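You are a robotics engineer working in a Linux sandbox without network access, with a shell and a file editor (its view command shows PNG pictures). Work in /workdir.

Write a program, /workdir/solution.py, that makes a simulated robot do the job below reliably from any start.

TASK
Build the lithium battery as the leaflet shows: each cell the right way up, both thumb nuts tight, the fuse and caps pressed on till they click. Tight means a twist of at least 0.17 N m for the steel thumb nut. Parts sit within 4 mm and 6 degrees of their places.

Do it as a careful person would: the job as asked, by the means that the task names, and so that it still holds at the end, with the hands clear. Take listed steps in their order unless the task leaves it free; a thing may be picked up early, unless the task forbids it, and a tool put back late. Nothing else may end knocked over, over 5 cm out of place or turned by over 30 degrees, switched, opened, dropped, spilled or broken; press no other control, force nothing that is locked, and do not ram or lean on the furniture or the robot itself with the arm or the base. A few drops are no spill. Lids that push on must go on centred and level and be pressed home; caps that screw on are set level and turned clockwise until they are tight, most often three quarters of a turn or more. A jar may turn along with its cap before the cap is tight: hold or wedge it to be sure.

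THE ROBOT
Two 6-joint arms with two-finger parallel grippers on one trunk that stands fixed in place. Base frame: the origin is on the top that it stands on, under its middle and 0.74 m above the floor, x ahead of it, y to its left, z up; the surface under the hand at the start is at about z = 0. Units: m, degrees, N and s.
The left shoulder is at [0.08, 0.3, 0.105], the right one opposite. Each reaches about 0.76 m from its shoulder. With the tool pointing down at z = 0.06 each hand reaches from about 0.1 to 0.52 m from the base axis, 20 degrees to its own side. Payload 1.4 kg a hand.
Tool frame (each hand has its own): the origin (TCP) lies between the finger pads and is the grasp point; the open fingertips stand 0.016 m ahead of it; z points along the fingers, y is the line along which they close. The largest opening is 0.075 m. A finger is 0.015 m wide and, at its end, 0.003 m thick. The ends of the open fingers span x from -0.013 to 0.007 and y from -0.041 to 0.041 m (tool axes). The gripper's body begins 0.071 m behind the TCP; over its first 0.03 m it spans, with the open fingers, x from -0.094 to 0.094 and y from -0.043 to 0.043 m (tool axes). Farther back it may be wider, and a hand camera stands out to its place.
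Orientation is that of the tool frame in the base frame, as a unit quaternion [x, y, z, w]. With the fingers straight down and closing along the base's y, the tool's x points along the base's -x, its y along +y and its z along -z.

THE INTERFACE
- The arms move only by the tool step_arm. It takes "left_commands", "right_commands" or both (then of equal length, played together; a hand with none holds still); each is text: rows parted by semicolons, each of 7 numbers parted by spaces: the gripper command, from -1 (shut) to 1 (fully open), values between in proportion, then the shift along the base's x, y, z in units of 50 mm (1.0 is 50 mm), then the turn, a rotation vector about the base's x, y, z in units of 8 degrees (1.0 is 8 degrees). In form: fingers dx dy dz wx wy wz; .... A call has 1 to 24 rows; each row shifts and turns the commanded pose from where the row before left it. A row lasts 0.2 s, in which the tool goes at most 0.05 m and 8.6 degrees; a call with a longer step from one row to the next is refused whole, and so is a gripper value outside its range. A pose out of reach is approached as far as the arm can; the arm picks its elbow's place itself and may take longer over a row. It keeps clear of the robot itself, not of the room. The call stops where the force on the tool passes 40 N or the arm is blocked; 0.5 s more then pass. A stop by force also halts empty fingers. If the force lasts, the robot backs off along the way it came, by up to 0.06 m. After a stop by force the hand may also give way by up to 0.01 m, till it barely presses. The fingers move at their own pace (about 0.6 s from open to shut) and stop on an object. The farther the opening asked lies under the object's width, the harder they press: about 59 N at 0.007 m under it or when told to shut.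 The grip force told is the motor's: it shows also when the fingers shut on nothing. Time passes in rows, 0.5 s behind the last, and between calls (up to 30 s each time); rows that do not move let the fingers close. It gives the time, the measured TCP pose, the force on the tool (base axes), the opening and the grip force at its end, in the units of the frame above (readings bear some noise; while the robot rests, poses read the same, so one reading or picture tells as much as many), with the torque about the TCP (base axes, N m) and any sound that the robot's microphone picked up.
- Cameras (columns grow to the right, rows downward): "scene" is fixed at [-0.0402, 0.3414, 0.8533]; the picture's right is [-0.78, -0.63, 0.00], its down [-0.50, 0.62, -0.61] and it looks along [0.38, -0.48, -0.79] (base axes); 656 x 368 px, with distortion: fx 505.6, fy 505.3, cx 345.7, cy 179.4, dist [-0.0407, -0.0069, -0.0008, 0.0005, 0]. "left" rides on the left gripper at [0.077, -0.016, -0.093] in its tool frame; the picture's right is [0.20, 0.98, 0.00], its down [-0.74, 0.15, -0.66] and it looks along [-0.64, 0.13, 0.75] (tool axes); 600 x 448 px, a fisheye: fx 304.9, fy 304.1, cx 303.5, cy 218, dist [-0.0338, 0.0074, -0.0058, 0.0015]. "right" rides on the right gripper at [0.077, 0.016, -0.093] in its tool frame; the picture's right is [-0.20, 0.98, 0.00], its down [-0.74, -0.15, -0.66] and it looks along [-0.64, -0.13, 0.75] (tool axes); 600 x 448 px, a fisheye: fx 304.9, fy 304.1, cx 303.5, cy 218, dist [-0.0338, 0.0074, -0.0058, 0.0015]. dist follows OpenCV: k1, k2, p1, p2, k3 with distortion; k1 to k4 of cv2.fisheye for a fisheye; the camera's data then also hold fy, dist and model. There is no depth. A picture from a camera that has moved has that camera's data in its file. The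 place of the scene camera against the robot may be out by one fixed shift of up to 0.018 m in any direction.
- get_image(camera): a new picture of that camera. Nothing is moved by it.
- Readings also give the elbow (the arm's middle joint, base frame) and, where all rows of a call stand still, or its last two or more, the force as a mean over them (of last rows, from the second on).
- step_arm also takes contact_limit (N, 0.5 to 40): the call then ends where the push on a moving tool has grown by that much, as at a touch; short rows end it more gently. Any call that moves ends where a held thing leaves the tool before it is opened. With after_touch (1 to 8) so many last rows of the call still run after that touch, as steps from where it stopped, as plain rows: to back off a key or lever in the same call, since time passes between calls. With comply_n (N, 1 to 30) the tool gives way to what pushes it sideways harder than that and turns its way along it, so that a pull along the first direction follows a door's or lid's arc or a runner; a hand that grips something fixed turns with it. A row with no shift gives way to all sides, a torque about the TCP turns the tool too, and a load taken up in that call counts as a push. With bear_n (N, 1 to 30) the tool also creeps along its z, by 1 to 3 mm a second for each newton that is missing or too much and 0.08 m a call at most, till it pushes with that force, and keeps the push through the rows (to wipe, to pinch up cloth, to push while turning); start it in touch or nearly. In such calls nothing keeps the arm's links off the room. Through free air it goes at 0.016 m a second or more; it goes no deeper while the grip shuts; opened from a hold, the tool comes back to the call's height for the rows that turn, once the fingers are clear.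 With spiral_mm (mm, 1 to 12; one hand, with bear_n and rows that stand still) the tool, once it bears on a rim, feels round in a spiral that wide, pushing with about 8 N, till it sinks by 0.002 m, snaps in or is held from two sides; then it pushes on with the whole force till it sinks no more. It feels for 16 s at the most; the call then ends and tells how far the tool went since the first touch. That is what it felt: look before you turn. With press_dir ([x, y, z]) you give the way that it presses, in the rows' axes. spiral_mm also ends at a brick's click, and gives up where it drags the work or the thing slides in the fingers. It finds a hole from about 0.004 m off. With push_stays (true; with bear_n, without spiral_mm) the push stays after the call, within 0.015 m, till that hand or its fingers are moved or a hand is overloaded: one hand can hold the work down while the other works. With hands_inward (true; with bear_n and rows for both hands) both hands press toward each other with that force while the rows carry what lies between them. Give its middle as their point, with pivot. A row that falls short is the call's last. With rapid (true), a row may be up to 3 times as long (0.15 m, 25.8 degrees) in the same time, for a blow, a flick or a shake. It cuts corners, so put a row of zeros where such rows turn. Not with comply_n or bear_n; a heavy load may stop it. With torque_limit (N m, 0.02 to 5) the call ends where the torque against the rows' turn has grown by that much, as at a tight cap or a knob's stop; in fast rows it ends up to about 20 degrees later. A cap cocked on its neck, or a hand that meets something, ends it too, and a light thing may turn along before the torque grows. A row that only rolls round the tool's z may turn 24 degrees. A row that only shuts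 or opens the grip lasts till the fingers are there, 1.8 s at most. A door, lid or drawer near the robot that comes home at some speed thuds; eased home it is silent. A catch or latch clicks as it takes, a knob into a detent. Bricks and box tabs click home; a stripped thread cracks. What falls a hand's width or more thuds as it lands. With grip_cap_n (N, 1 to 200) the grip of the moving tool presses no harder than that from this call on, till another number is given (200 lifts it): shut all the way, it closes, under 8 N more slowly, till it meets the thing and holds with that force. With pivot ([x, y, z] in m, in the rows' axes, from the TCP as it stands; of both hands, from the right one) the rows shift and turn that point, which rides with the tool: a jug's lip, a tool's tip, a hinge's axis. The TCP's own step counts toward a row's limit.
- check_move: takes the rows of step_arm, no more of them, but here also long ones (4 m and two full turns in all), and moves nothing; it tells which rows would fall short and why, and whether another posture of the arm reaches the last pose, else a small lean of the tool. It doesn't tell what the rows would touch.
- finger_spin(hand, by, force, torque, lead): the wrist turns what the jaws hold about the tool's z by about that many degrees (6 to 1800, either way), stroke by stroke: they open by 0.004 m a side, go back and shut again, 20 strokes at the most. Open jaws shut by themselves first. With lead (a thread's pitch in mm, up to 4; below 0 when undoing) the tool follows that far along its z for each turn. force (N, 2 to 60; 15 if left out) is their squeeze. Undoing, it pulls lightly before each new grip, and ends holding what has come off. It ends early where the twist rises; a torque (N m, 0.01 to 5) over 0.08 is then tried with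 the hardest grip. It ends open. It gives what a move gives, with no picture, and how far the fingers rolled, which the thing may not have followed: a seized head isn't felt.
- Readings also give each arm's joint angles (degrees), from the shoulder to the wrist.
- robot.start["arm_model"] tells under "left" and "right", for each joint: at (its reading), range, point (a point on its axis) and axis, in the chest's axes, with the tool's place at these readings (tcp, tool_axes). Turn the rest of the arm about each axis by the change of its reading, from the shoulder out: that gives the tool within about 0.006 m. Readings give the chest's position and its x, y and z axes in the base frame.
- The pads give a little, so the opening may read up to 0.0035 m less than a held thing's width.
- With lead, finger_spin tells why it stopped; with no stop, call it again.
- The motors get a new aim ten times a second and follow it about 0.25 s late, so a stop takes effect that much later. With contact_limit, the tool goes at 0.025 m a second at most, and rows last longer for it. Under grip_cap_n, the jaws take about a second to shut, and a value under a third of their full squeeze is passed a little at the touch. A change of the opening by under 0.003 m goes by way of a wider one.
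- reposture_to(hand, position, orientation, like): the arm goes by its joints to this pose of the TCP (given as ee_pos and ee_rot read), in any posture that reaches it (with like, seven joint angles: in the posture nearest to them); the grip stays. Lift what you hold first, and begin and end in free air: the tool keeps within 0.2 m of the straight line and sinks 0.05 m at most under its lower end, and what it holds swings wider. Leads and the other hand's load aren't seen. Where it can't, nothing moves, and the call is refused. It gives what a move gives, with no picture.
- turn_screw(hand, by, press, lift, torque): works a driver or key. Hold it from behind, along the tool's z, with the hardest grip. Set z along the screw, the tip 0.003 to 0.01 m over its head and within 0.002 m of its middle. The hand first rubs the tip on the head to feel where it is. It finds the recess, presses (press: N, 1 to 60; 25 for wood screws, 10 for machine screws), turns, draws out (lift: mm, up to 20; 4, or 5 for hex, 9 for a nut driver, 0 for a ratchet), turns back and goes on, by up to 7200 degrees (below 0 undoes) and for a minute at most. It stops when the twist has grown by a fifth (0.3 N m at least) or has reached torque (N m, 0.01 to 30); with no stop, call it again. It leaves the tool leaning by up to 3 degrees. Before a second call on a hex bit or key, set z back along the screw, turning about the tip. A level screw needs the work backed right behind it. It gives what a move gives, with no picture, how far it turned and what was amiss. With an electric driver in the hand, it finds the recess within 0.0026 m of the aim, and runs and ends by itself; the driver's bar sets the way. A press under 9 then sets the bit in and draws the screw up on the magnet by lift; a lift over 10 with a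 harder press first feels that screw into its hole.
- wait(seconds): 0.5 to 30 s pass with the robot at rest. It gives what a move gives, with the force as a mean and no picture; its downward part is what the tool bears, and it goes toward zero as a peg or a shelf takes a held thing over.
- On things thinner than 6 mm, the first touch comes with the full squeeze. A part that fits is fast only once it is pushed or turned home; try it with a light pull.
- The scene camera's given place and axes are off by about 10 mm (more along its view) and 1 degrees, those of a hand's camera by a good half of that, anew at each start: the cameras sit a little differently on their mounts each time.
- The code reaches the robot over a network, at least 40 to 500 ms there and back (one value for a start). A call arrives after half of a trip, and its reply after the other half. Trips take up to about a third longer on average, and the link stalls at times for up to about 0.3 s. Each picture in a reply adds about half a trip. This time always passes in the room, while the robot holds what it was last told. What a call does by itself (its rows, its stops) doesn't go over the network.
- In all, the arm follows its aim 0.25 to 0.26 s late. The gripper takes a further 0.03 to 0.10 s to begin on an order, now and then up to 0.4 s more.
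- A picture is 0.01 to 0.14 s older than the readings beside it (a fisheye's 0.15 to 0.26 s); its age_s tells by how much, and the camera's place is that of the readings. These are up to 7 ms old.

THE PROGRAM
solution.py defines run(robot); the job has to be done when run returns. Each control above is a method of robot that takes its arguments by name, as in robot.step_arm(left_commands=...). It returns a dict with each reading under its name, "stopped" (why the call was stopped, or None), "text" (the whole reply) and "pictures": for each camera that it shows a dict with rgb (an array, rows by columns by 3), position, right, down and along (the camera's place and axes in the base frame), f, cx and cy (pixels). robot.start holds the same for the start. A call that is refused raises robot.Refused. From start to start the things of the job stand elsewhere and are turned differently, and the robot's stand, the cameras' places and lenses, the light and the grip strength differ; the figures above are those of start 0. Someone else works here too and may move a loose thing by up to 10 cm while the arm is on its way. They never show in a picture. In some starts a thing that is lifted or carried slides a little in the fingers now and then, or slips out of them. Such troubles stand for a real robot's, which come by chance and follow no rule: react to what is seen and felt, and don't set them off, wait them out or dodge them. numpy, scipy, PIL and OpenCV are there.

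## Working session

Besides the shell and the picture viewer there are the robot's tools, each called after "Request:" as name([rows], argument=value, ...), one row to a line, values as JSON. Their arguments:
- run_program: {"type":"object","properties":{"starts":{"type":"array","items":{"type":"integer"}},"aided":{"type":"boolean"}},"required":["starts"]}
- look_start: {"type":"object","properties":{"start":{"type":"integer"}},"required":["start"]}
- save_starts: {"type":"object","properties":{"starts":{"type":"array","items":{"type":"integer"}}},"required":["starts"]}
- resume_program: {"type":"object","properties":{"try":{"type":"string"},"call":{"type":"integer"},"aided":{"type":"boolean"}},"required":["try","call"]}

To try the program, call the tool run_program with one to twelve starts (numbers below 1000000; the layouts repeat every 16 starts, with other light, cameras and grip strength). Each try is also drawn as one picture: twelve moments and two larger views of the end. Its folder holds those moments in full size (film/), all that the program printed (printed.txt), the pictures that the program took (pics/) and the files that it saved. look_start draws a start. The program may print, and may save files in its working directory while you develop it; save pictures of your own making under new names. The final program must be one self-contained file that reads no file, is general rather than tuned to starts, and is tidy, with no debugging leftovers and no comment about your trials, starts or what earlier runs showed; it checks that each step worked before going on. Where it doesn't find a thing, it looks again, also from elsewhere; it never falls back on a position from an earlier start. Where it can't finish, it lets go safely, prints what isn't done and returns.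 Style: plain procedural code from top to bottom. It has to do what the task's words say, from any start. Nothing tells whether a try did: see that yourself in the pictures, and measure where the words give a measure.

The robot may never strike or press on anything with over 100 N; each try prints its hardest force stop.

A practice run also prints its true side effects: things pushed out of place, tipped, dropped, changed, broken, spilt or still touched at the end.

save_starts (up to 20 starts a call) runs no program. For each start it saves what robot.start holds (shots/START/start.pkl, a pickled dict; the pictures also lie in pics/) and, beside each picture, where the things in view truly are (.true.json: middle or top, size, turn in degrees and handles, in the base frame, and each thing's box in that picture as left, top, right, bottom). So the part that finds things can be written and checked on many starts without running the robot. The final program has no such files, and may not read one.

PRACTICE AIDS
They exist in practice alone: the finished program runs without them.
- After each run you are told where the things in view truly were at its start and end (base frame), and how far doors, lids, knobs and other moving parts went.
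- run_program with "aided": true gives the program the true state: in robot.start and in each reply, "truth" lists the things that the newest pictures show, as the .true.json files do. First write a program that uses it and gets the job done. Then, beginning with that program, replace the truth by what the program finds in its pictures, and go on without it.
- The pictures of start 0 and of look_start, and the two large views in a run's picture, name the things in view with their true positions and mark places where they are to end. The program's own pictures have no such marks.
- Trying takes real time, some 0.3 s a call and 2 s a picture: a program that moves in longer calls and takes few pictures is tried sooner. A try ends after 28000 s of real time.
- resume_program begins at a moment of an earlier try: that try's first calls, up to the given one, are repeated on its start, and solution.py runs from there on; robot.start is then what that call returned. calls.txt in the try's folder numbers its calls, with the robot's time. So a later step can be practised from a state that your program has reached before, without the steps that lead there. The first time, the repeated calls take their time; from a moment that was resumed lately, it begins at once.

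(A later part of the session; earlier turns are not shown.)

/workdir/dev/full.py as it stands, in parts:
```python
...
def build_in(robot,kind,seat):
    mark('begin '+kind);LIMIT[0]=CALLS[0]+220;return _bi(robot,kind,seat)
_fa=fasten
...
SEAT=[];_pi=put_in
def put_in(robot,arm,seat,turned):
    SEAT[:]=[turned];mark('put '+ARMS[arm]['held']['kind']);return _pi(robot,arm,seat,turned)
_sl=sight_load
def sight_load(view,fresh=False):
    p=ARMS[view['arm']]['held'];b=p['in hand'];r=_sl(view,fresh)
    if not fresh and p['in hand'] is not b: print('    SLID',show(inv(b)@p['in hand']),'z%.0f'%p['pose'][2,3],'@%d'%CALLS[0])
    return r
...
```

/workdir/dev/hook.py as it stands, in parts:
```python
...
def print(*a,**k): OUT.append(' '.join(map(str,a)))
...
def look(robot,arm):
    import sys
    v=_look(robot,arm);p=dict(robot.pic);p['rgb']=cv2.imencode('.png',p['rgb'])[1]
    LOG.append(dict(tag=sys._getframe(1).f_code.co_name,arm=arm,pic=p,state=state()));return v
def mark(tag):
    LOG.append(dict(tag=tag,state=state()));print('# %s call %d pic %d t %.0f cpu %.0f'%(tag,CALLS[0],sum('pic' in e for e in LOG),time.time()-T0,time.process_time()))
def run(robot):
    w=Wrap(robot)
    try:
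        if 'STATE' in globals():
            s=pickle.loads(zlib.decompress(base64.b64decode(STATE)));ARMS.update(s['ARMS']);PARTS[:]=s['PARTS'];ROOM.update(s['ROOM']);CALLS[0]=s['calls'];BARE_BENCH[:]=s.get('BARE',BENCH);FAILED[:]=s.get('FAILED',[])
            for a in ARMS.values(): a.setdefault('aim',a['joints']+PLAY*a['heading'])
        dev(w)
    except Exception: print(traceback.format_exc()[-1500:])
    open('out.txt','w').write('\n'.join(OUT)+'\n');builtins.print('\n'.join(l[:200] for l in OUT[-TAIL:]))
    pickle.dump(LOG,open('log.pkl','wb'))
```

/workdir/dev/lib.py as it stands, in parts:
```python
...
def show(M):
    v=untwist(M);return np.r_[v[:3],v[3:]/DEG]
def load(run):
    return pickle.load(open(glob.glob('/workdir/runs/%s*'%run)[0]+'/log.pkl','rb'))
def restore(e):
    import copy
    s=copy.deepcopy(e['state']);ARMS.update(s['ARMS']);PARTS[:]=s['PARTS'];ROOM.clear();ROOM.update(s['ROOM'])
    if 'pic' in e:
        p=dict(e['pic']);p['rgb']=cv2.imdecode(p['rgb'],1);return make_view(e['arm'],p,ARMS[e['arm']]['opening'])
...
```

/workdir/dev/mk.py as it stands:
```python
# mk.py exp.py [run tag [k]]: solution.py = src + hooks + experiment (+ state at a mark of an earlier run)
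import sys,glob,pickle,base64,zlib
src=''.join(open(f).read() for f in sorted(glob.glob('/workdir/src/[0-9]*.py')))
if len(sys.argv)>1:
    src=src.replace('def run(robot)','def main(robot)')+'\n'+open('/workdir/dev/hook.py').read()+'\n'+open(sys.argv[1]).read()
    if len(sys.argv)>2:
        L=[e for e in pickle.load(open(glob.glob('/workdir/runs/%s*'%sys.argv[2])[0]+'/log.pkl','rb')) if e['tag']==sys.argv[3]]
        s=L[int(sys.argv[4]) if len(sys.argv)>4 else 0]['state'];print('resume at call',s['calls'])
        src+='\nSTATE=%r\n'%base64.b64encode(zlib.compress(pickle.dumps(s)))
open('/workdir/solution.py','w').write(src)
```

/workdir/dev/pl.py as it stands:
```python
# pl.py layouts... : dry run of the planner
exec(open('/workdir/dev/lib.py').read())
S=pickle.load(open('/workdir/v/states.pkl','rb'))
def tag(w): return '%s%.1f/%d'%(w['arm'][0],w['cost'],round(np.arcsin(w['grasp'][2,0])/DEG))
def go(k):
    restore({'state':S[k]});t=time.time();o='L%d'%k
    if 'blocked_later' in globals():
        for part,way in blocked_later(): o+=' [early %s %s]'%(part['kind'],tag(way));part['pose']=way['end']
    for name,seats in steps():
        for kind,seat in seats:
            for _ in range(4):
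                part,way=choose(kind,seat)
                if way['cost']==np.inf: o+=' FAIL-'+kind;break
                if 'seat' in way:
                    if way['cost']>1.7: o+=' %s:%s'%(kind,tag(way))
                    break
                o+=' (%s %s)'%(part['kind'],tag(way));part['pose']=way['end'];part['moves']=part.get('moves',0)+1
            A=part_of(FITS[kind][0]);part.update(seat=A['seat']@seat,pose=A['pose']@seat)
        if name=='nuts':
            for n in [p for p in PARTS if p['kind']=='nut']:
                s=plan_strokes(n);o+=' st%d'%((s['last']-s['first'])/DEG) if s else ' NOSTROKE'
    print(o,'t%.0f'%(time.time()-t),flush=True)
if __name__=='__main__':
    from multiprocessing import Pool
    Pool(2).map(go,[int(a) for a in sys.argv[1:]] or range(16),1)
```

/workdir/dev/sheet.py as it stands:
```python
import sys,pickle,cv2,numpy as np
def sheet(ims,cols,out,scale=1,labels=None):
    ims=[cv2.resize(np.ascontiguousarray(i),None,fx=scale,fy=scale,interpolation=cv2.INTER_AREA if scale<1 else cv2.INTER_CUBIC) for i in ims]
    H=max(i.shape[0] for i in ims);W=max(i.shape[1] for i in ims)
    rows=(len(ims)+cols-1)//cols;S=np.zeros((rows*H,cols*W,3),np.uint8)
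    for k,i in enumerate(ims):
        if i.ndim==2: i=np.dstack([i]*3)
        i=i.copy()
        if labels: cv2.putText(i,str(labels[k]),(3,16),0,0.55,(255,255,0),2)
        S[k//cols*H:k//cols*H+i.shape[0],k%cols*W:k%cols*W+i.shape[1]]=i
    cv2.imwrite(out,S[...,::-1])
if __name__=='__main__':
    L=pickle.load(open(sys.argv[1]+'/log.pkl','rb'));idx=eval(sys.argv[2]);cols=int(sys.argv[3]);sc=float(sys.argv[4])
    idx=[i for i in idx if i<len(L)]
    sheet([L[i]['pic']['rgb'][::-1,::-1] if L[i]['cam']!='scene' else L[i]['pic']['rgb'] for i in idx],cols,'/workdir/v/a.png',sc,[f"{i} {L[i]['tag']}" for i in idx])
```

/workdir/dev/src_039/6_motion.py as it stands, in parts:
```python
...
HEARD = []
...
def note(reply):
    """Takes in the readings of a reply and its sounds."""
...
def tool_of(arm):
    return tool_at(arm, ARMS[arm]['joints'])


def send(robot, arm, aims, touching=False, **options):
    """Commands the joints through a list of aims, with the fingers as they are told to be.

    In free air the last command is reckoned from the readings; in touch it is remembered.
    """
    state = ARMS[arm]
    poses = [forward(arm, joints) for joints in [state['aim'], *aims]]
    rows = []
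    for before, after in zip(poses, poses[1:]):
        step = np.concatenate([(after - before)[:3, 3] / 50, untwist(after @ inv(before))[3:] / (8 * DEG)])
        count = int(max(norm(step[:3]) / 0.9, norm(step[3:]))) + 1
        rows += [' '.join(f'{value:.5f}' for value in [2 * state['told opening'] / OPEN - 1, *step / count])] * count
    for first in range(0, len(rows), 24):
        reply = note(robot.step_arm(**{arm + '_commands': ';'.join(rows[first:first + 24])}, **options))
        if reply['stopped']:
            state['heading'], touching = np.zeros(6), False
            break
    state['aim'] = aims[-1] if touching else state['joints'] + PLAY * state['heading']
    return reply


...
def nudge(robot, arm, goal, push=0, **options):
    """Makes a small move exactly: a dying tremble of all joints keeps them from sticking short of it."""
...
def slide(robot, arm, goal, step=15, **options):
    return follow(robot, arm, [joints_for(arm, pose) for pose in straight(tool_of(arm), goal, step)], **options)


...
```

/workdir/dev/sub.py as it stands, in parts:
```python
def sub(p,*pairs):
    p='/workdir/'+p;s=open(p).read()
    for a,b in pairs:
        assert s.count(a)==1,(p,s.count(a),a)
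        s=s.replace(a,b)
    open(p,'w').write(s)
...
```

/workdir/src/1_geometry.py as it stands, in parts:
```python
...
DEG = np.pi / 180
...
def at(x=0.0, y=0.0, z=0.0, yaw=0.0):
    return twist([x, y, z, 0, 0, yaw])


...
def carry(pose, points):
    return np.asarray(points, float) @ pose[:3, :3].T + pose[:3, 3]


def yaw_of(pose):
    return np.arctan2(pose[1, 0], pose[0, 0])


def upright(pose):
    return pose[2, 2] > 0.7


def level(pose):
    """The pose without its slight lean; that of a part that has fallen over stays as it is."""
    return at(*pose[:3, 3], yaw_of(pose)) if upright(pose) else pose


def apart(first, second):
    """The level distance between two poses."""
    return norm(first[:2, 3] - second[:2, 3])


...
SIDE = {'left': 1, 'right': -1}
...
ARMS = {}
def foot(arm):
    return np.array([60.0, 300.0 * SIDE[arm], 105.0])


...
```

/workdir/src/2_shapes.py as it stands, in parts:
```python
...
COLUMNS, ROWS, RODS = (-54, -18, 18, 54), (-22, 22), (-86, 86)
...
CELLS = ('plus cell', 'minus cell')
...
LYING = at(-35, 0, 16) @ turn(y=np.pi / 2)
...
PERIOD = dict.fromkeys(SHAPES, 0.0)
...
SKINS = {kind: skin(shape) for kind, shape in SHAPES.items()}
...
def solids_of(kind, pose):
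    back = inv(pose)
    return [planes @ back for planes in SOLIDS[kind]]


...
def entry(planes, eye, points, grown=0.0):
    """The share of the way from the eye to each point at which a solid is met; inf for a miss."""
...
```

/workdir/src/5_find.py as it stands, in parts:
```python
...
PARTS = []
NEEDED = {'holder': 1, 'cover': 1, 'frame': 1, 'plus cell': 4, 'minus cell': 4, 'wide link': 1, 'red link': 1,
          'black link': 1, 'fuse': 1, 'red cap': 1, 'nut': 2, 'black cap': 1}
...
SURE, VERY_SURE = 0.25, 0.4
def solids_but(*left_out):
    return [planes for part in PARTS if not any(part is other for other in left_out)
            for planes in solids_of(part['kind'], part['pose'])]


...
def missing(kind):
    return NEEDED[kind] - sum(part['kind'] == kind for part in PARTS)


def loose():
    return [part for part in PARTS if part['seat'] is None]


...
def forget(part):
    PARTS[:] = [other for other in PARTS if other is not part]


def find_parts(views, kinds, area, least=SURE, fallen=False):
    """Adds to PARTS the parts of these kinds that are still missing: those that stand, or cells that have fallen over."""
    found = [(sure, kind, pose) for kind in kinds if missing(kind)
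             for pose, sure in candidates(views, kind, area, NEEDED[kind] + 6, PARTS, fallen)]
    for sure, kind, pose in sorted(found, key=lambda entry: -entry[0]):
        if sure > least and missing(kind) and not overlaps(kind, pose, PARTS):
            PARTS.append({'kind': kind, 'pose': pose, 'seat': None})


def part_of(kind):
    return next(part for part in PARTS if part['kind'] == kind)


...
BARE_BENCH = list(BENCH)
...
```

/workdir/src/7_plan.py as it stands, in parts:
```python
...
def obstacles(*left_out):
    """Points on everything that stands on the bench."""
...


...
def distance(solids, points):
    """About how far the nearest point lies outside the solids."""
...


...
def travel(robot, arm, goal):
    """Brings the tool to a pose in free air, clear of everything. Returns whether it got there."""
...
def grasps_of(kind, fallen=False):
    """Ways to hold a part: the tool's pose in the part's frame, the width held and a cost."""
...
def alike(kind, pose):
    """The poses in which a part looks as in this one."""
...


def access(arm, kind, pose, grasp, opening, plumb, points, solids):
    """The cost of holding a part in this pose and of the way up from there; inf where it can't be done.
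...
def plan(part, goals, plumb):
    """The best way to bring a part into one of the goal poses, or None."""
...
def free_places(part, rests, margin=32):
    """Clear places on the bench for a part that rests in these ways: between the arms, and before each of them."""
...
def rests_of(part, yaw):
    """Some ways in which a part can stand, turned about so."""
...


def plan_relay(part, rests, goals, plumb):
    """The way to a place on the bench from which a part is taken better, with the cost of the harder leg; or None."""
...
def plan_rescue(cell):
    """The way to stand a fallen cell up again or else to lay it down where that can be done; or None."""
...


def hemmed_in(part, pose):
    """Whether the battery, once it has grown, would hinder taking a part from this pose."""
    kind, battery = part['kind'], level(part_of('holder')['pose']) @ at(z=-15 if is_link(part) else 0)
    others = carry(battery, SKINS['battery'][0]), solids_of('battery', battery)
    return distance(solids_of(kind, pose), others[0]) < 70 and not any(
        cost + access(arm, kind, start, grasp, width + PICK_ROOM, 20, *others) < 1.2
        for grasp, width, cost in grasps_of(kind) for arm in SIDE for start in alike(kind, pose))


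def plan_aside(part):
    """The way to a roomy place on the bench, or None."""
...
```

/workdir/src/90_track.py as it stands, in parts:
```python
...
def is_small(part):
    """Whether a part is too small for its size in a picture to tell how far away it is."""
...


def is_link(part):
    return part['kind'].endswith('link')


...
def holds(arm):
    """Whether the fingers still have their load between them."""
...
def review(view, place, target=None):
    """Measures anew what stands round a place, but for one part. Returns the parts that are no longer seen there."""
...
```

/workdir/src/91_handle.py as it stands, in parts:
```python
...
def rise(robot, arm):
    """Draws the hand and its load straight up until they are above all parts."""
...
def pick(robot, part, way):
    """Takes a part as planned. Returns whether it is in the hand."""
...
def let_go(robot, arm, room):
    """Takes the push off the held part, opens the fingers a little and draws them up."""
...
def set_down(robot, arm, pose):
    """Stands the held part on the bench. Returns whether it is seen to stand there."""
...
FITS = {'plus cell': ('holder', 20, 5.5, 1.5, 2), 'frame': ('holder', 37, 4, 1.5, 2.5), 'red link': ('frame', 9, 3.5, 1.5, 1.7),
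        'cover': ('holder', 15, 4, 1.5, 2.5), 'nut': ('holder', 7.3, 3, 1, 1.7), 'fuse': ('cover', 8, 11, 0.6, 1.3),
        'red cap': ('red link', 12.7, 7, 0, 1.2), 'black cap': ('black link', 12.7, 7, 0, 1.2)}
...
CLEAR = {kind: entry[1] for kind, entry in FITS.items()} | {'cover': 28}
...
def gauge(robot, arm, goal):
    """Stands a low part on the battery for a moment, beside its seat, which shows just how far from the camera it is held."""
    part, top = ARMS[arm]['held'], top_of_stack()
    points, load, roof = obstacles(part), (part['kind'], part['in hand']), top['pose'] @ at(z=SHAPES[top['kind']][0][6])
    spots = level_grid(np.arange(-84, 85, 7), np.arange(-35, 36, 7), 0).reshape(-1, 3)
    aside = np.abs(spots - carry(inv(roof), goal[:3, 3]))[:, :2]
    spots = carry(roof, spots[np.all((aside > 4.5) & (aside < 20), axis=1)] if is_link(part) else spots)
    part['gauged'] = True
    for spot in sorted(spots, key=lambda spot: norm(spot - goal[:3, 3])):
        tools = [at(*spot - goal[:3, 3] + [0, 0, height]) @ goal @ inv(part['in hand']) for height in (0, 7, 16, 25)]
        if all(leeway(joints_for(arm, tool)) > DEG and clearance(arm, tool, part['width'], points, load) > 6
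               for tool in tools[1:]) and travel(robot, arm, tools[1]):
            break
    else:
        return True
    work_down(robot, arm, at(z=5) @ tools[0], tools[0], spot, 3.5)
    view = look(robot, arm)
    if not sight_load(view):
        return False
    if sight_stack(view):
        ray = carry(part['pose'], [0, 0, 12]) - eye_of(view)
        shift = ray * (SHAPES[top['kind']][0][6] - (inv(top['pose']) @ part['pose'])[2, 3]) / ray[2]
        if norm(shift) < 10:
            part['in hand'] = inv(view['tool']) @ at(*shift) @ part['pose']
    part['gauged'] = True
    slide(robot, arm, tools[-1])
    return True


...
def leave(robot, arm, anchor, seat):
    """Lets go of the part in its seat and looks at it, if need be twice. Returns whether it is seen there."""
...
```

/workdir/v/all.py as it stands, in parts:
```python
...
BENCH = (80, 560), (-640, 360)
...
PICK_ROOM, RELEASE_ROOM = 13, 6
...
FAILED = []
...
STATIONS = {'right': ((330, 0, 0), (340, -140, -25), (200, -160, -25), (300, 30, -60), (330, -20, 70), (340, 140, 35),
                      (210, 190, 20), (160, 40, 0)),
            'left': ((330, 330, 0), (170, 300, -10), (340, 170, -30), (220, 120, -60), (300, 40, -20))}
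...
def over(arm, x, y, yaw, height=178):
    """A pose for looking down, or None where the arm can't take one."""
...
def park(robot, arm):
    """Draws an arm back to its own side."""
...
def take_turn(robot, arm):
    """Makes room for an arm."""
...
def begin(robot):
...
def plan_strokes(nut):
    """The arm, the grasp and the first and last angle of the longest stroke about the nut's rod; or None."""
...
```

```bash
cd /workdir; sed -i 's/(aside > 4.5)/(aside > 6.5)/' src/91_handle.py; cat > src/93_task.py <<'EOF'


# ---------------------------------------------------------------- when something has gone wrong

def search(robot, arm, place):
    """Looks for the missing parts, first round a place and then all over the bench. Returns whether all are found."""
    (x, y), middle, views = place[:2, 3], part_of('holder')['pose'][1, 3], []
    stations = [(own, (x + dx, y + dy, yaw * DEG)) for own in sorted(SIDE, key=lambda own: own != arm)
                for dx, dy, yaw in ((30, 0, 0), (0, -60, -60), (0, 60, 60))]
    stations += [(own, (x, middle + y, yaw * DEG)) for own in STATIONS for x, y, yaw in STATIONS[own]]
    for own, station in stations:
        pose = over(own, *station)
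        if pose is None or not take_turn(robot, own) or not travel(robot, own, pose):
            continue
        views.append(look(robot, own))
        for part in review(views[-1], place) if len(views) == 1 else []:
            forget(part)
        find_parts(views[-1:], NEEDED, BARE_BENCH, VERY_SURE)
        find_parts(views[-1:], CELLS, BARE_BENCH, VERY_SURE, fallen=True)
        if not any(map(missing, NEEDED)):
            return True
    find_parts(views, NEEDED, BARE_BENCH)
    find_parts(views, CELLS, BARE_BENCH, fallen=True)
    return not any(map(missing, NEEDED))


def free_hand(robot, arm):
    """Stands what the hand still holds on the bench, or forgets where that is if it has lost it, and draws the hand up."""
    part = ARMS[arm]['held']
    if holds(arm):
        rise(robot, arm)
        grasp, others = inv(part['in hand']), (obstacles(part), solids_but(part))
        rests = [at(yaw=yaw) for yaw in np.arange(0, PERIOD[part['kind']] + 0.1, np.pi / 4)]
        places = [pose for place in (part['home'], *free_places(part, rests)) for pose in alike(part['kind'], place)]
        places.sort(key=lambda pose: access(arm, part['kind'], pose, grasp, part['width'] + PICK_ROOM, 10, *others))
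        if any(holds(arm) and set_down(robot, arm, pose) for pose in (places[0], part['home'], *places[1:4])):
            part = None
    if ARMS[arm]['held'] is not None and not holds(arm):
        let_go(robot, arm, PICK_ROOM)
    if part is not None and ARMS[arm]['held'] is None:
        forget(part)
    rise(robot, arm)


def came_out(robot, arm, part):
    """Whether a part that was put into its seat turns up on the bench."""
    lacking = missing(part['kind'])
    forget(part)
    search(robot, arm, part['pose'])
    if missing(part['kind']) <= lacking:
        return True
    PARTS.append(part)
    return False


# ---------------------------------------------------------------- the job

def remoteness(pose):
    return min(norm(pose[:2, 3] - foot(arm)[:2]) for arm in SIDE)


def choose(kind, seat):
    """A loose part of this kind and the way to its seat or, where that is awkward, to a better place on the bench."""
    anchor, plumb = part_of(FITS[kind][0]), CLEAR[kind] + 8
    goal = at(*anchor['pose'][:2, 3], anchor['seat'][2, 3], yaw_of(anchor['pose'])) @ seat
    best, chosen = {'cost': np.inf}, None
    parts = sorted((part for part in loose() if part['kind'] == kind and upright(part['pose'])),
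                   key=lambda part: -remoteness(part['pose']))
    for part in parts:
        way = best['cost'] > 1.4 and plan(part, [goal], plumb)
        if way and way['cost'] < best['cost']:
            best, chosen = {**way, 'seat': seat @ inv(goal) @ way['end']}, part
    for part in parts:
        way = best['cost'] > 1.7 and part['moves'] < 2 and plan_relay(part, rests_of(part, yaw_of(goal)), [goal], plumb)
        if way and way['cost'] + 0.3 < best['cost']:
            best, chosen = way, part
    return chosen, chosen and best


def next_moves(kind, seat):
    """Parts and their ways (or None), the most pressing first: fallen cells, a part of this kind, what stands in its way."""
    for cell in (part for part in loose() if not upright(part['pose'])):
        yield cell, plan_rescue(cell)
    yield choose(kind, seat)
    wanted = [part for part in loose() if part['kind'] == kind] + [{'pose': part_of(FITS[kind][0])['pose'] @ seat}]
    near = [(min(apart(part['pose'], other['pose']) for other in wanted), part) for part in loose() if part['kind'] != kind]
    for gap_to_wanted, part in sorted(near, key=lambda entry: entry[0]):
        if gap_to_wanted < 200 and part['moves'] < 2:
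            yield part, plan_aside(part)


def put_in(robot, arm, seat):
    """Puts the held part into a seat. Returns whether it is seen to sit there."""
    part = ARMS[arm]['held']
    anchor = part_of(FITS[part['kind']][0])
    HEARD.clear()
    for _ in range(3):
        if all(step(robot, arm, anchor, seat) for step in (approach, enter, push_home)):
            return leave(robot, arm, anchor, seat) or not came_out(robot, arm, part)
        if not holds(arm):
            return False
        nudge(robot, arm, tool_of(arm), touching=True)
        rise(robot, arm)
        if not sight_load(look(robot, arm), fresh=True):
            return False
    return False


def move(robot, part, way):
    """Takes a part to its seat or its new place as planned, and clears up if that goes wrong. Returns whether it is there."""
    arm = way['arm']
    if pick(robot, part, way):
        if put_in(robot, arm, way['seat']) if 'seat' in way else set_down(robot, arm, way['end']):
            part['moves'] += 1
            return True
    FAILED.append((part['kind'], arm, way['grasp']))
    place = tool_of(arm)
    free_hand(robot, arm)
    if not holds(arm):
        search(robot, arm, place)
    return False


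def build_in(robot, kind, seat):
    """Fetches a part of this kind and puts it into a seat, trying again if that goes wrong. Returns whether it is in."""
    FAILED.clear()
    for _ in range(12):
        part, way = next(((part, way) for part, way in next_moves(kind, seat) if way), (None, None))
        if way is None and not (missing(kind) and search(robot, 'right', part_of('holder')['pose'])):
            return False
        if way is not None and move(robot, part, way) and 'seat' in way:
            return True
        if any(map(holds, SIDE)):
            return False
    return False


def make_room(robot):
    """Moves those low parts away from the holder that the growing battery would shut in."""
    for part in [part for part in loose() if is_small(part) or is_link(part)]:
        known = any(part is other for other in PARTS) and not any(map(holds, SIDE))
        way = known and hemmed_in(part, part['pose']) and plan_aside(part)
        if way:
            move(robot, part, way)


def steps():
    """The leaflet's steps in their order: a name and the seats that are filled in it."""
    wells = [('plus cell' if x in COLUMNS[::2] else 'minus cell', at(x, y, 6)) for x in COLUMNS for y in ROWS]
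    wells.sort(key=lambda well: -remoteness(part_of('holder')['pose'] @ well[1]))
    return [('cells', wells),
            ('frame', [('frame', at(z=76))]),
            ('links', [('wide link', at()), ('red link', at(-54)), ('black link', at(54))]),
            ('cover', [('cover', at(z=85))]),
            ('nuts', [('nut', at(x, 0, 105.7)) for x in RODS]),
            ('fuse', [('fuse', at(0, -20, 14.7))]),
            ('caps', [(kind, at(0, -12, 24.8)) for kind in ('red cap', 'black cap')])]


def build(robot, undone):
    """Works through the steps, striking each off the list once it is done."""
    if not survey(robot):
        print('Not all parts were found.')
        return
    for name, seats in steps():
        if name in ('cells', 'frame', 'cover'):
            make_room(robot)
        for kind, seat in seats:
            if any(map(holds, SIDE)) or not build_in(robot, kind, seat):
                print(f'A {kind} could not be put in.')
                return
        if name == 'nuts' and not fasten(robot, *[part for part in PARTS if part['kind'] == 'nut']):
            print('The nuts could not be tightened.')
            return
        undone.remove(name)


def finish(robot):
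    """Leaves both hands empty and clear of the work."""
    for arm in SIDE:
        free_hand(robot, arm)
        if holds(arm):
            slide(robot, arm, at(z=-tool_of(arm)[2, 3]) @ tool_of(arm), contact_limit=8)
            let_go(robot, arm, PICK_ROOM)
    for arm in SIDE:
        park(robot, arm)


def run(robot):
    undone = ['cells', 'frame', 'links', 'cover', 'nuts', 'fuse', 'caps']
    begin(robot)
    build(robot, undone)
    finish(robot)
    print('Not done: ' + ', '.join(undone) if undone else 'The battery is built.')
EOF
python3 - <<'EOF'
exec(open('/workdir/dev/sub.py').read())
sub('src/5_find.py',("'pose': pose, 'seat': None})","'pose': pose, 'seat': None, 'moves': 0})"))
sub('src/6_motion.py',("""        reply = note(robot.step_arm(**{arm + '_commands': ';'.join(rows[first:first + 24])}, **options))
""","""        reply = note(robot.step_arm(**{arm + '_commands': ';'.join(rows[first:first + 24])}, **options))
"""))
sub('dev/lib.py',("PARTS[:]=s['PARTS'];","PARTS[:]=s['PARTS'];[p.setdefault('moves',0) for p in PARTS];BARE_BENCH[:]=s.get('BARE',BENCH);"))
sub('dev/hook.py',("PARTS[:]=s['PARTS'];","PARTS[:]=s['PARTS'];[p.setdefault('moves',0) for p in PARTS];"))
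sub('dev/full.py',("""def put_in(robot,arm,seat,turned):
    SEAT[:]=[turned];mark('put '+ARMS[arm]['held']['kind']);return _pi(robot,arm,seat,turned)""","""def put_in(robot,arm,seat):
    SEAT[:]=[seat];mark('put '+ARMS[arm]['held']['kind']);return _pi(robot,arm,seat)"""),("LIMIT[0]=CALLS[0]+220","LIMIT[0]=CALLS[0]+420"))
open('/workdir/dev/pl.py','w').write('''# pl.py layouts... : dry run of the planner
exec(open('/workdir/dev/lib.py').read())
S=pickle.load(open('/workdir/v/states.pkl','rb'))
def tag(w): return '%s%.1f/%d'%(w['arm'][0],w['cost'],round(np.arcsin(w['grasp'][2,0])/DEG))
O=[]
def move(robot,part,way):
    if 'seat' in way:
        if way['cost']>1.7: O.append('%s:%s'%(part['kind'],tag(way)))
        A=part_of(FITS[part['kind']][0]);part.update(seat=A['seat']@way['seat'],pose=A['pose']@way['seat'])
    else:
        O.append('(%s %s)'%(part['kind'],tag(way)));part['pose']=way['end'];part['moves']+=1
    return True
def survey(robot): return True
def search(*a): return False
def fasten(robot,*N):
    for n in N:
        s=plan_strokes(n);O.append('st%d'%((s['last']-s['first'])/DEG) if s else 'NOSTROKE')
    return True
def go(k):
    restore({'state':S[k]});t=time.time();O[:]=['L%d'%k];U=['cells', 'frame', 'links', 'cover', 'nuts', 'fuse', 'caps']
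    for a in ARMS.values(): a['held']=None
    build(None,U)
    print(*O,U or '','t%.0f'%(time.time()-t),flush=True)
if __name__=='__main__':
    from multiprocessing import Pool
    Pool(2).map(go,[int(a) for a in sys.argv[1:]] or range(16),1)
''')
EOF
export OMP_NUM_THREADS=1; time python3 dev/pl.py
```

```text
L0 (wide link r0.9/-8) (red link l1.0/-8) st135 st240  t42
L1 (plus cell l1.2/0) st240 st142  t43
A fuse could not be put in.
L2 (wide link r0.8/0) st232 st239 (red cap r0.8/0) (black cap r0.8/0) ['fuse', 'caps'] t46
L3 (plus cell l1.2/0) (frame r1.4/0) (red link l0.9/0) (cover r1.1/-16) st195 st239  t68
L4 (minus cell l1.1/0) st240 st157  t43
L5 (plus cell l1.1/0) st232 st255 (fuse r1.3/-24)  t50
L7 (red link l0.9/10) st240 st239  t37
L6 (minus cell l1.2/0) (frame r1.5/0) (red link l0.9/-24) st225 st232  t88
L8 st239 st232  t29
L9 st232 st232  t26
L10 (black link r0.9/10) st157 st239  t44
L11 frame:r1.8/-24 st232 st232  t54
L12 frame:r1.7/-16 st240 st240  t54
L13 (minus cell l1.2/0) (cover r1.0/-16) st239 st165  t62
L14 st239 st157  t50
L15 st239 st240  t34
real	6m36.856s
user	12m43.806s
sys	0m0.226s
```

```bash
cd /workdir; export OMP_NUM_THREADS=1; cat > /tmp/t.py <<'EOF'
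exec(open('/workdir/dev/lib.py').read())
S=pickle.load(open('/workdir/v/states.pkl','rb'))
for k in (2,5):
    restore({'state':S[k]})
    H=part_of('holder')['pose'];print(show(H))
    for p in loose():
        if is_small(p) or is_link(p):
            print(p['kind'],show(p['pose'])[[0,1,5]],show(inv(H)@p['pose'])[[0,1,5]],hemmed_in(p,p['pose']))
    p=part_of('fuse');kind='fuse'
    b=level(H);others = carry(b, SKINS['battery'][0]), solids_of('battery', b)
    R=sorted([(round(c+access(a,kind,s,g,w+PICK_ROOM,20,*others),2),a,round(np.arcsin(g[2,0])/DEG),w) for g,w,c in grasps_of(kind) for a in SIDE for s in alike(kind,p['pose'])])[:6];print(R)
    others=obstacles(p),solids_but(p)
    R=sorted([(round(c+access(a,kind,s,g,w+PICK_ROOM,20,*others),2),a,round(np.arcsin(g[2,0])/DEG),w) for g,w,c in grasps_of(kind) for a in SIDE for s in alike(kind,p['pose'])])[:6];print(R)
    print(plan_aside(p))
EOF
python3 /tmp/t.py; cat dev/map.py | head -20
```

```text
[ 339.34 -320.78   -0.06   -0.34    0.34  -88.25]
wide link [ 444.3  -309.12   91.05] [ -8.45 105.26 179.3 ] True
black link [ 449.19 -389.72   -3.66] [ 72.26 107.68  84.59] False
red link [ 321.64 -501.87  136.66] [ 180.46  -23.22 -135.09] False
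nut [ 233.41 -256.99    0.  ] [ -66.99 -103.94   88.25] False
nut [ 166.92 -246.07   -0.01] [ -79.94 -170.06   88.24] False
black cap [ 221.04 -412.28    0.  ] [  87.84 -121.04   88.26] False
red cap [ 205.53 -331.7    -0.  ] [   6.83 -134.08   88.25] False
fuse [ 255.33 -328.41  100.85] [   5.06  -84.2  -170.9 ] False
[(np.float64(1.04), 'right', -32, 22), (np.float64(1.04), 'right', -32, 22), (np.float64(1.39), 'right', -40, 22), (np.float64(1.39), 'right', -40, 22), (np.float64(inf), 'left', -40, 17), (np.float64(inf), 'left', -40, 17)]
[(np.float64(0.42), 'right', 0, 17), (np.float64(0.42), 'right', 0, 17), (np.float64(0.42), 'right', 0, 17), (np.float64(0.42), 'right', 0, 17), (np.float64(0.42), 'right', 0, 22), (np.float64(0.42), 'right', 0, 22)]
{'cost': np.float64(0.8333333333333333), 'arm': 'right', 'grasp': array([[-1.,  0.,  0., -0.],
       [ 0.,  1.,  0.,  0.],
       [-0.,  0., -1., 30.],
       [ 0.,  0.,  0.,  1.]]), 'width': 17, 'start': array([[  -0.19,   -0.98,   -0.  ,  255.33],
       [   0.98,   -0.19,    0.  , -328.41],
       [  -0.  ,   -0.  ,    1.  ,   -0.23],
       [   0.  ,    0.  ,    0.  ,    1.  ]]), 'end': array([[  0.94,   0.33,   0.  , 280.  ],
       [ -0.33,   0.94,   0.  , -60.  ],
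       [  0.  ,   0.  ,   1.  ,   0.  ],
       [  0.  ,   0.  ,   0.  ,   1.  ]])}
[ 327.28 -246.34    0.24    0.33    0.38   91.22]
wide link [472.56  -4.11  32.73] [ 239.09 -150.39  -58.49] False
black link [ 473.17 -309.85  137.57] [ -66.59 -144.51   46.35] False
red link [ 443.96 -165.13 -130.32] [  78.72 -118.37  138.46] False
black cap [ 168.59 -381.97   -0.  ] [-132.22  161.53  -91.22] False
nut [ 171.79 -135.38    0.  ] [114.24 153.09 -91.22] False
nut [ 215.62 -169.41    0.  ] [ 79.29 109.99 -91.21] False
fuse [ 243.71 -214.47   91.16] [33.64 82.86 -0.06] False
red cap [ 294.98 -375.57    0.  ] [-128.51   35.04  -91.22] False
[(np.float64(1.04), 'right', -32, 22), (np.float64(1.04), 'right', -32, 22), (np.float64(1.39), 'right', -40, 22), (np.float64(1.39), 'right', -40, 22), (np.float64(1.59), 'right', -24, 22), (np.float64(1.59), 'right', -24, 22)]
[(np.float64(0.42), 'right', 0, 17), (np.float64(0.42), 'right', 0, 17), (np.float64(0.42), 'right', 0, 17), (np.float64(0.42), 'right', 0, 17), (np.float64(0.46), 'right', -8, 17), (np.float64(0.46), 'right', -8, 17)]
{'cost': np.float64(0.8333333333333333), 'arm': 'right', 'grasp': array([[-1.,  0.,  0., -0.],
       [ 0.,  1.,  0.,  0.],
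       [-0.,  0., -1., 30.],
       [ 0.,  0.,  0.,  1.]]), 'width': 17, 'start': array([[  -0.02,   -1.  ,    0.  ,  243.71],
       [   1.  ,   -0.02,   -0.  , -214.47],
       [   0.  ,    0.  ,    1.  ,   -0.5 ],
       [   0.  ,    0.  ,    0.  ,    1.  ]]), 'end': array([[  -0.02,   -1.  ,    0.  ,  200.  ],
       [   1.  ,   -0.02,    0.  , -260.  ],
       [   0.  ,    0.  ,    1.  ,    0.  ],
       [   0.  ,    0.  ,    0.  ,    1.  ]])}
# map.py run:tag[:k] ... : plan view of the believed state
exec(open('/workdir/dev/lib.py').read())
def plan_map(extra=()):
    im=np.full((620,1100,3),255,np.uint8);px=lambda p:(np.c_[450-p[:,1],640-p[:,0]]).astype(np.int32)
    for a in SIDE: cv2.circle(im,tuple(px(foot(a)[None])[0]),55,(150,150,150),2);cv2.circle(im,tuple(px(foot(a)[None])[0]),450,(200,200,200),1)
    g=level_grid(np.arange(20,640,4.),np.arange(-650,450,4.),5).reshape(-1,3)
    for pl in ROOM.values():
        for u in px(g[(g@pl[:,:3].T+pl[:,3]).max(1)<0]): im[np.clip(u[1],0,619),np.clip(u[0],0,1099)]=0
    for p in PARTS:
        for pr in SHAPES[p['kind']]: cv2.polylines(im,[px(carry(p['pose'],corners(pr,0)))],True,(0,0,200) if p['seat'] is None else (0,130,0),1)
        if p['seat'] is None: cv2.putText(im,p['kind'],tuple(px(p['pose'][None,:3,3])[0]+[12,-12]),0,0.5,(200,0,0),1)
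    for t,o in extra:
        for pr in (PALM,CAMERA,WRIST_BODY): cv2.polylines(im,[cv2.convexHull(px(carry(t,np.vstack([corners(pr,pr[5]),corners(pr,pr[6])]))))],True,(200,0,200),1)
    return im
if __name__=='__main__':
  ims=[];lab=[]
  for a in sys.argv[1:]:
    r,c=a.split(':');L=load(os.environ['R']+'_start'+r);e=min(L,key=lambda e:abs(e['state']['calls']-int(c)));restore({'state':e['state']});ims.append(plan_map([(tool_of(a),30) for a in SIDE]));lab.append(a)
  sheet(ims,2,'/workdir/v/a.png',0.7,lab)
```

```bash
cd /workdir; export OMP_NUM_THREADS=1; sed -i 's/20, \*others) < 1.2/20, *others) < 0.9/' src/7_plan.py; time python3 dev/pl.py 2 5 3 6 0 10; python3 dev/mk.py dev/full.py
```

```text
L2 (fuse r0.8/0) (wide link r0.8/0) st232 st239  t47
L5 (fuse r0.8/0) (plus cell l1.1/0) st232 st255  t51
L3 (plus cell l1.2/0) (frame r1.4/0) (red link l0.9/0) (cover r1.1/-16) st195 st239  t84
L6 (minus cell l1.2/0) (frame r1.5/0) (red link l0.9/-24) st225 st232  t93
L0 (wide link r0.9/-8) (red link l1.0/-8) st135 st240  t50
L10 (black link r0.9/10) st157 st239  t42
real	3m6.936s
user	6m4.636s
sys	0m0.175s
```

```bash
cd /workdir; export OMP_NUM_THREADS=1; cat > /tmp/t.py <<'EOF'
exec(open('/workdir/dev/lib.py').read())
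S=pickle.load(open('/workdir/v/states.pkl','rb'))
def tag(w): return 'None' if not w else '%s%.1f/%d %s'%(w['arm'][0],w['cost'],round(np.arcsin(w['grasp'][2,0])/DEG),'stand' if upright(w['end']) else 'lie')
def go(k):
    rng=np.random.default_rng(k);o='L%d '%k
    for n in range(3):
        restore({'state':S[k]});C=[p for p in PARTS if p['kind'] in CELLS];c=C[rng.integers(8)]
        for t in range(50):
            yaw=rng.uniform(-np.pi,np.pi);pose=at(*c['pose'][:2,3],0,yaw)@at(rng.choice([-45,45]))@LYING
            if distance(solids_of(c['kind'],pose),obstacles(c))>2: break
        c['pose']=pose;t=time.time();w=plan_rescue(c);o+='| (%d %d y%d) %s'%(*pose[:2,3],yaw/DEG,tag(w))
        if w and not upright(w['end']): c['pose']=w['end'];o+=' > '+tag(plan_rescue(c))
        o+=' t%.0f '%(time.time()-t)
    print(o,flush=True)
from multiprocessing import Pool
Pool(2).map(go,range(8),1)
EOF
time python3 /tmp/t.py
```

```text
L0 | (401 60 y-165) None t5 | (451 52 y38) l0.8/90 lie > l0.8/56 stand t4 | (230 42 y15) l0.8/90 lie > l0.8/56 stand t4 
L1 | (401 -51 y162) None t7 | (437 -13 y161) None t7 | (264 -87 y-27) r0.8/90 lie > r0.8/48 stand t6 
L2 | (271 -86 y-72) r1.0/90 lie > r1.0/48 stand t5 | (398 -138 y-146) None t3 | (344 -3 y82) None t3 
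L3 | (230 122 y-94) r1.1/56 stand t1 | (449 115 y29) None t3 | (461 -144 y84) None t3 
L4 | (325 152 y171) None t3 | (468 67 y144) l1.5/90 lie > l1.5/56 stand t5 | (269 273 y-25) None t4 
L5 | (271 -17 y110) None t4 | (388 -83 y-160) None t4 | (245 -66 y-32) None t5 
L6 | (349 16 y-47) None t4 | (363 105 y62) None t4 | (114 68 y64) None t5 
L7 | (326 -20 y142) None t7 | (338 52 y-178) r1.1/56 stand t2 | (261 -28 y106) None t7 
real	0m57.104s
user	1m43.955s
sys	0m0.086s
```

```bash
cd /workdir; export OMP_NUM_THREADS=1; sed -i "s/        c\['pose'\]=pose;t=time.time();/        PARTS[:]=[p for p in PARTS if p is c or p['kind'] not in CELLS];c['pose']=pose;t=time.time();/" /tmp/t.py; time python3 /tmp/t.py
```

```text
L1 | (401 -51 y162) l2.4/56 stand t3 | (437 -13 y161) r0.8/-56 stand t3 | (264 -87 y-27) r2.2/-64 stand t1 
L0 | (401 60 y-165) None t6 | (451 52 y38) l0.8/90 lie > l0.8/56 stand t4 | (230 42 y15) l1.2/-56 stand t1 
L3 | (230 122 y-94) r0.8/56 stand t1 | (449 115 y29) l0.8/-90 lie > r0.8/56 stand t4 | (461 -144 y84) r0.8/-90 lie > l0.8/56 stand t3 
L4 | (325 152 y171) l0.8/56 stand t1 | (468 67 y144) l0.9/48 stand t1 | (269 273 y-25) l2.0/-64 stand t1 
L2 | (271 -86 y-72) r0.8/90 lie > r0.8/56 stand t5 | (398 -138 y-146) r0.8/90 lie > r0.8/56 stand t5 | (344 -3 y82) None t5 
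L6 | (349 16 y-47) None t5 | (363 105 y62) l0.8/90 lie > l0.8/56 stand t3 | (114 68 y64) l0.8/90 lie > l0.8/56 stand t3 
L5 | (271 -17 y110) l0.8/90 lie > r0.8/56 stand t4 | (388 -83 y-160) r0.8/90 lie > r0.8/56 stand t5 | (245 -66 y-32) None t6 
L7 | (326 -20 y142) l0.8/56 stand t2 | (338 52 y-178) l0.8/56 stand t3 | (261 -28 y106) l0.8/90 lie > r0.8/56 stand t5 
real	0m43.176s
user	1m19.632s
sys	0m0.114s
```

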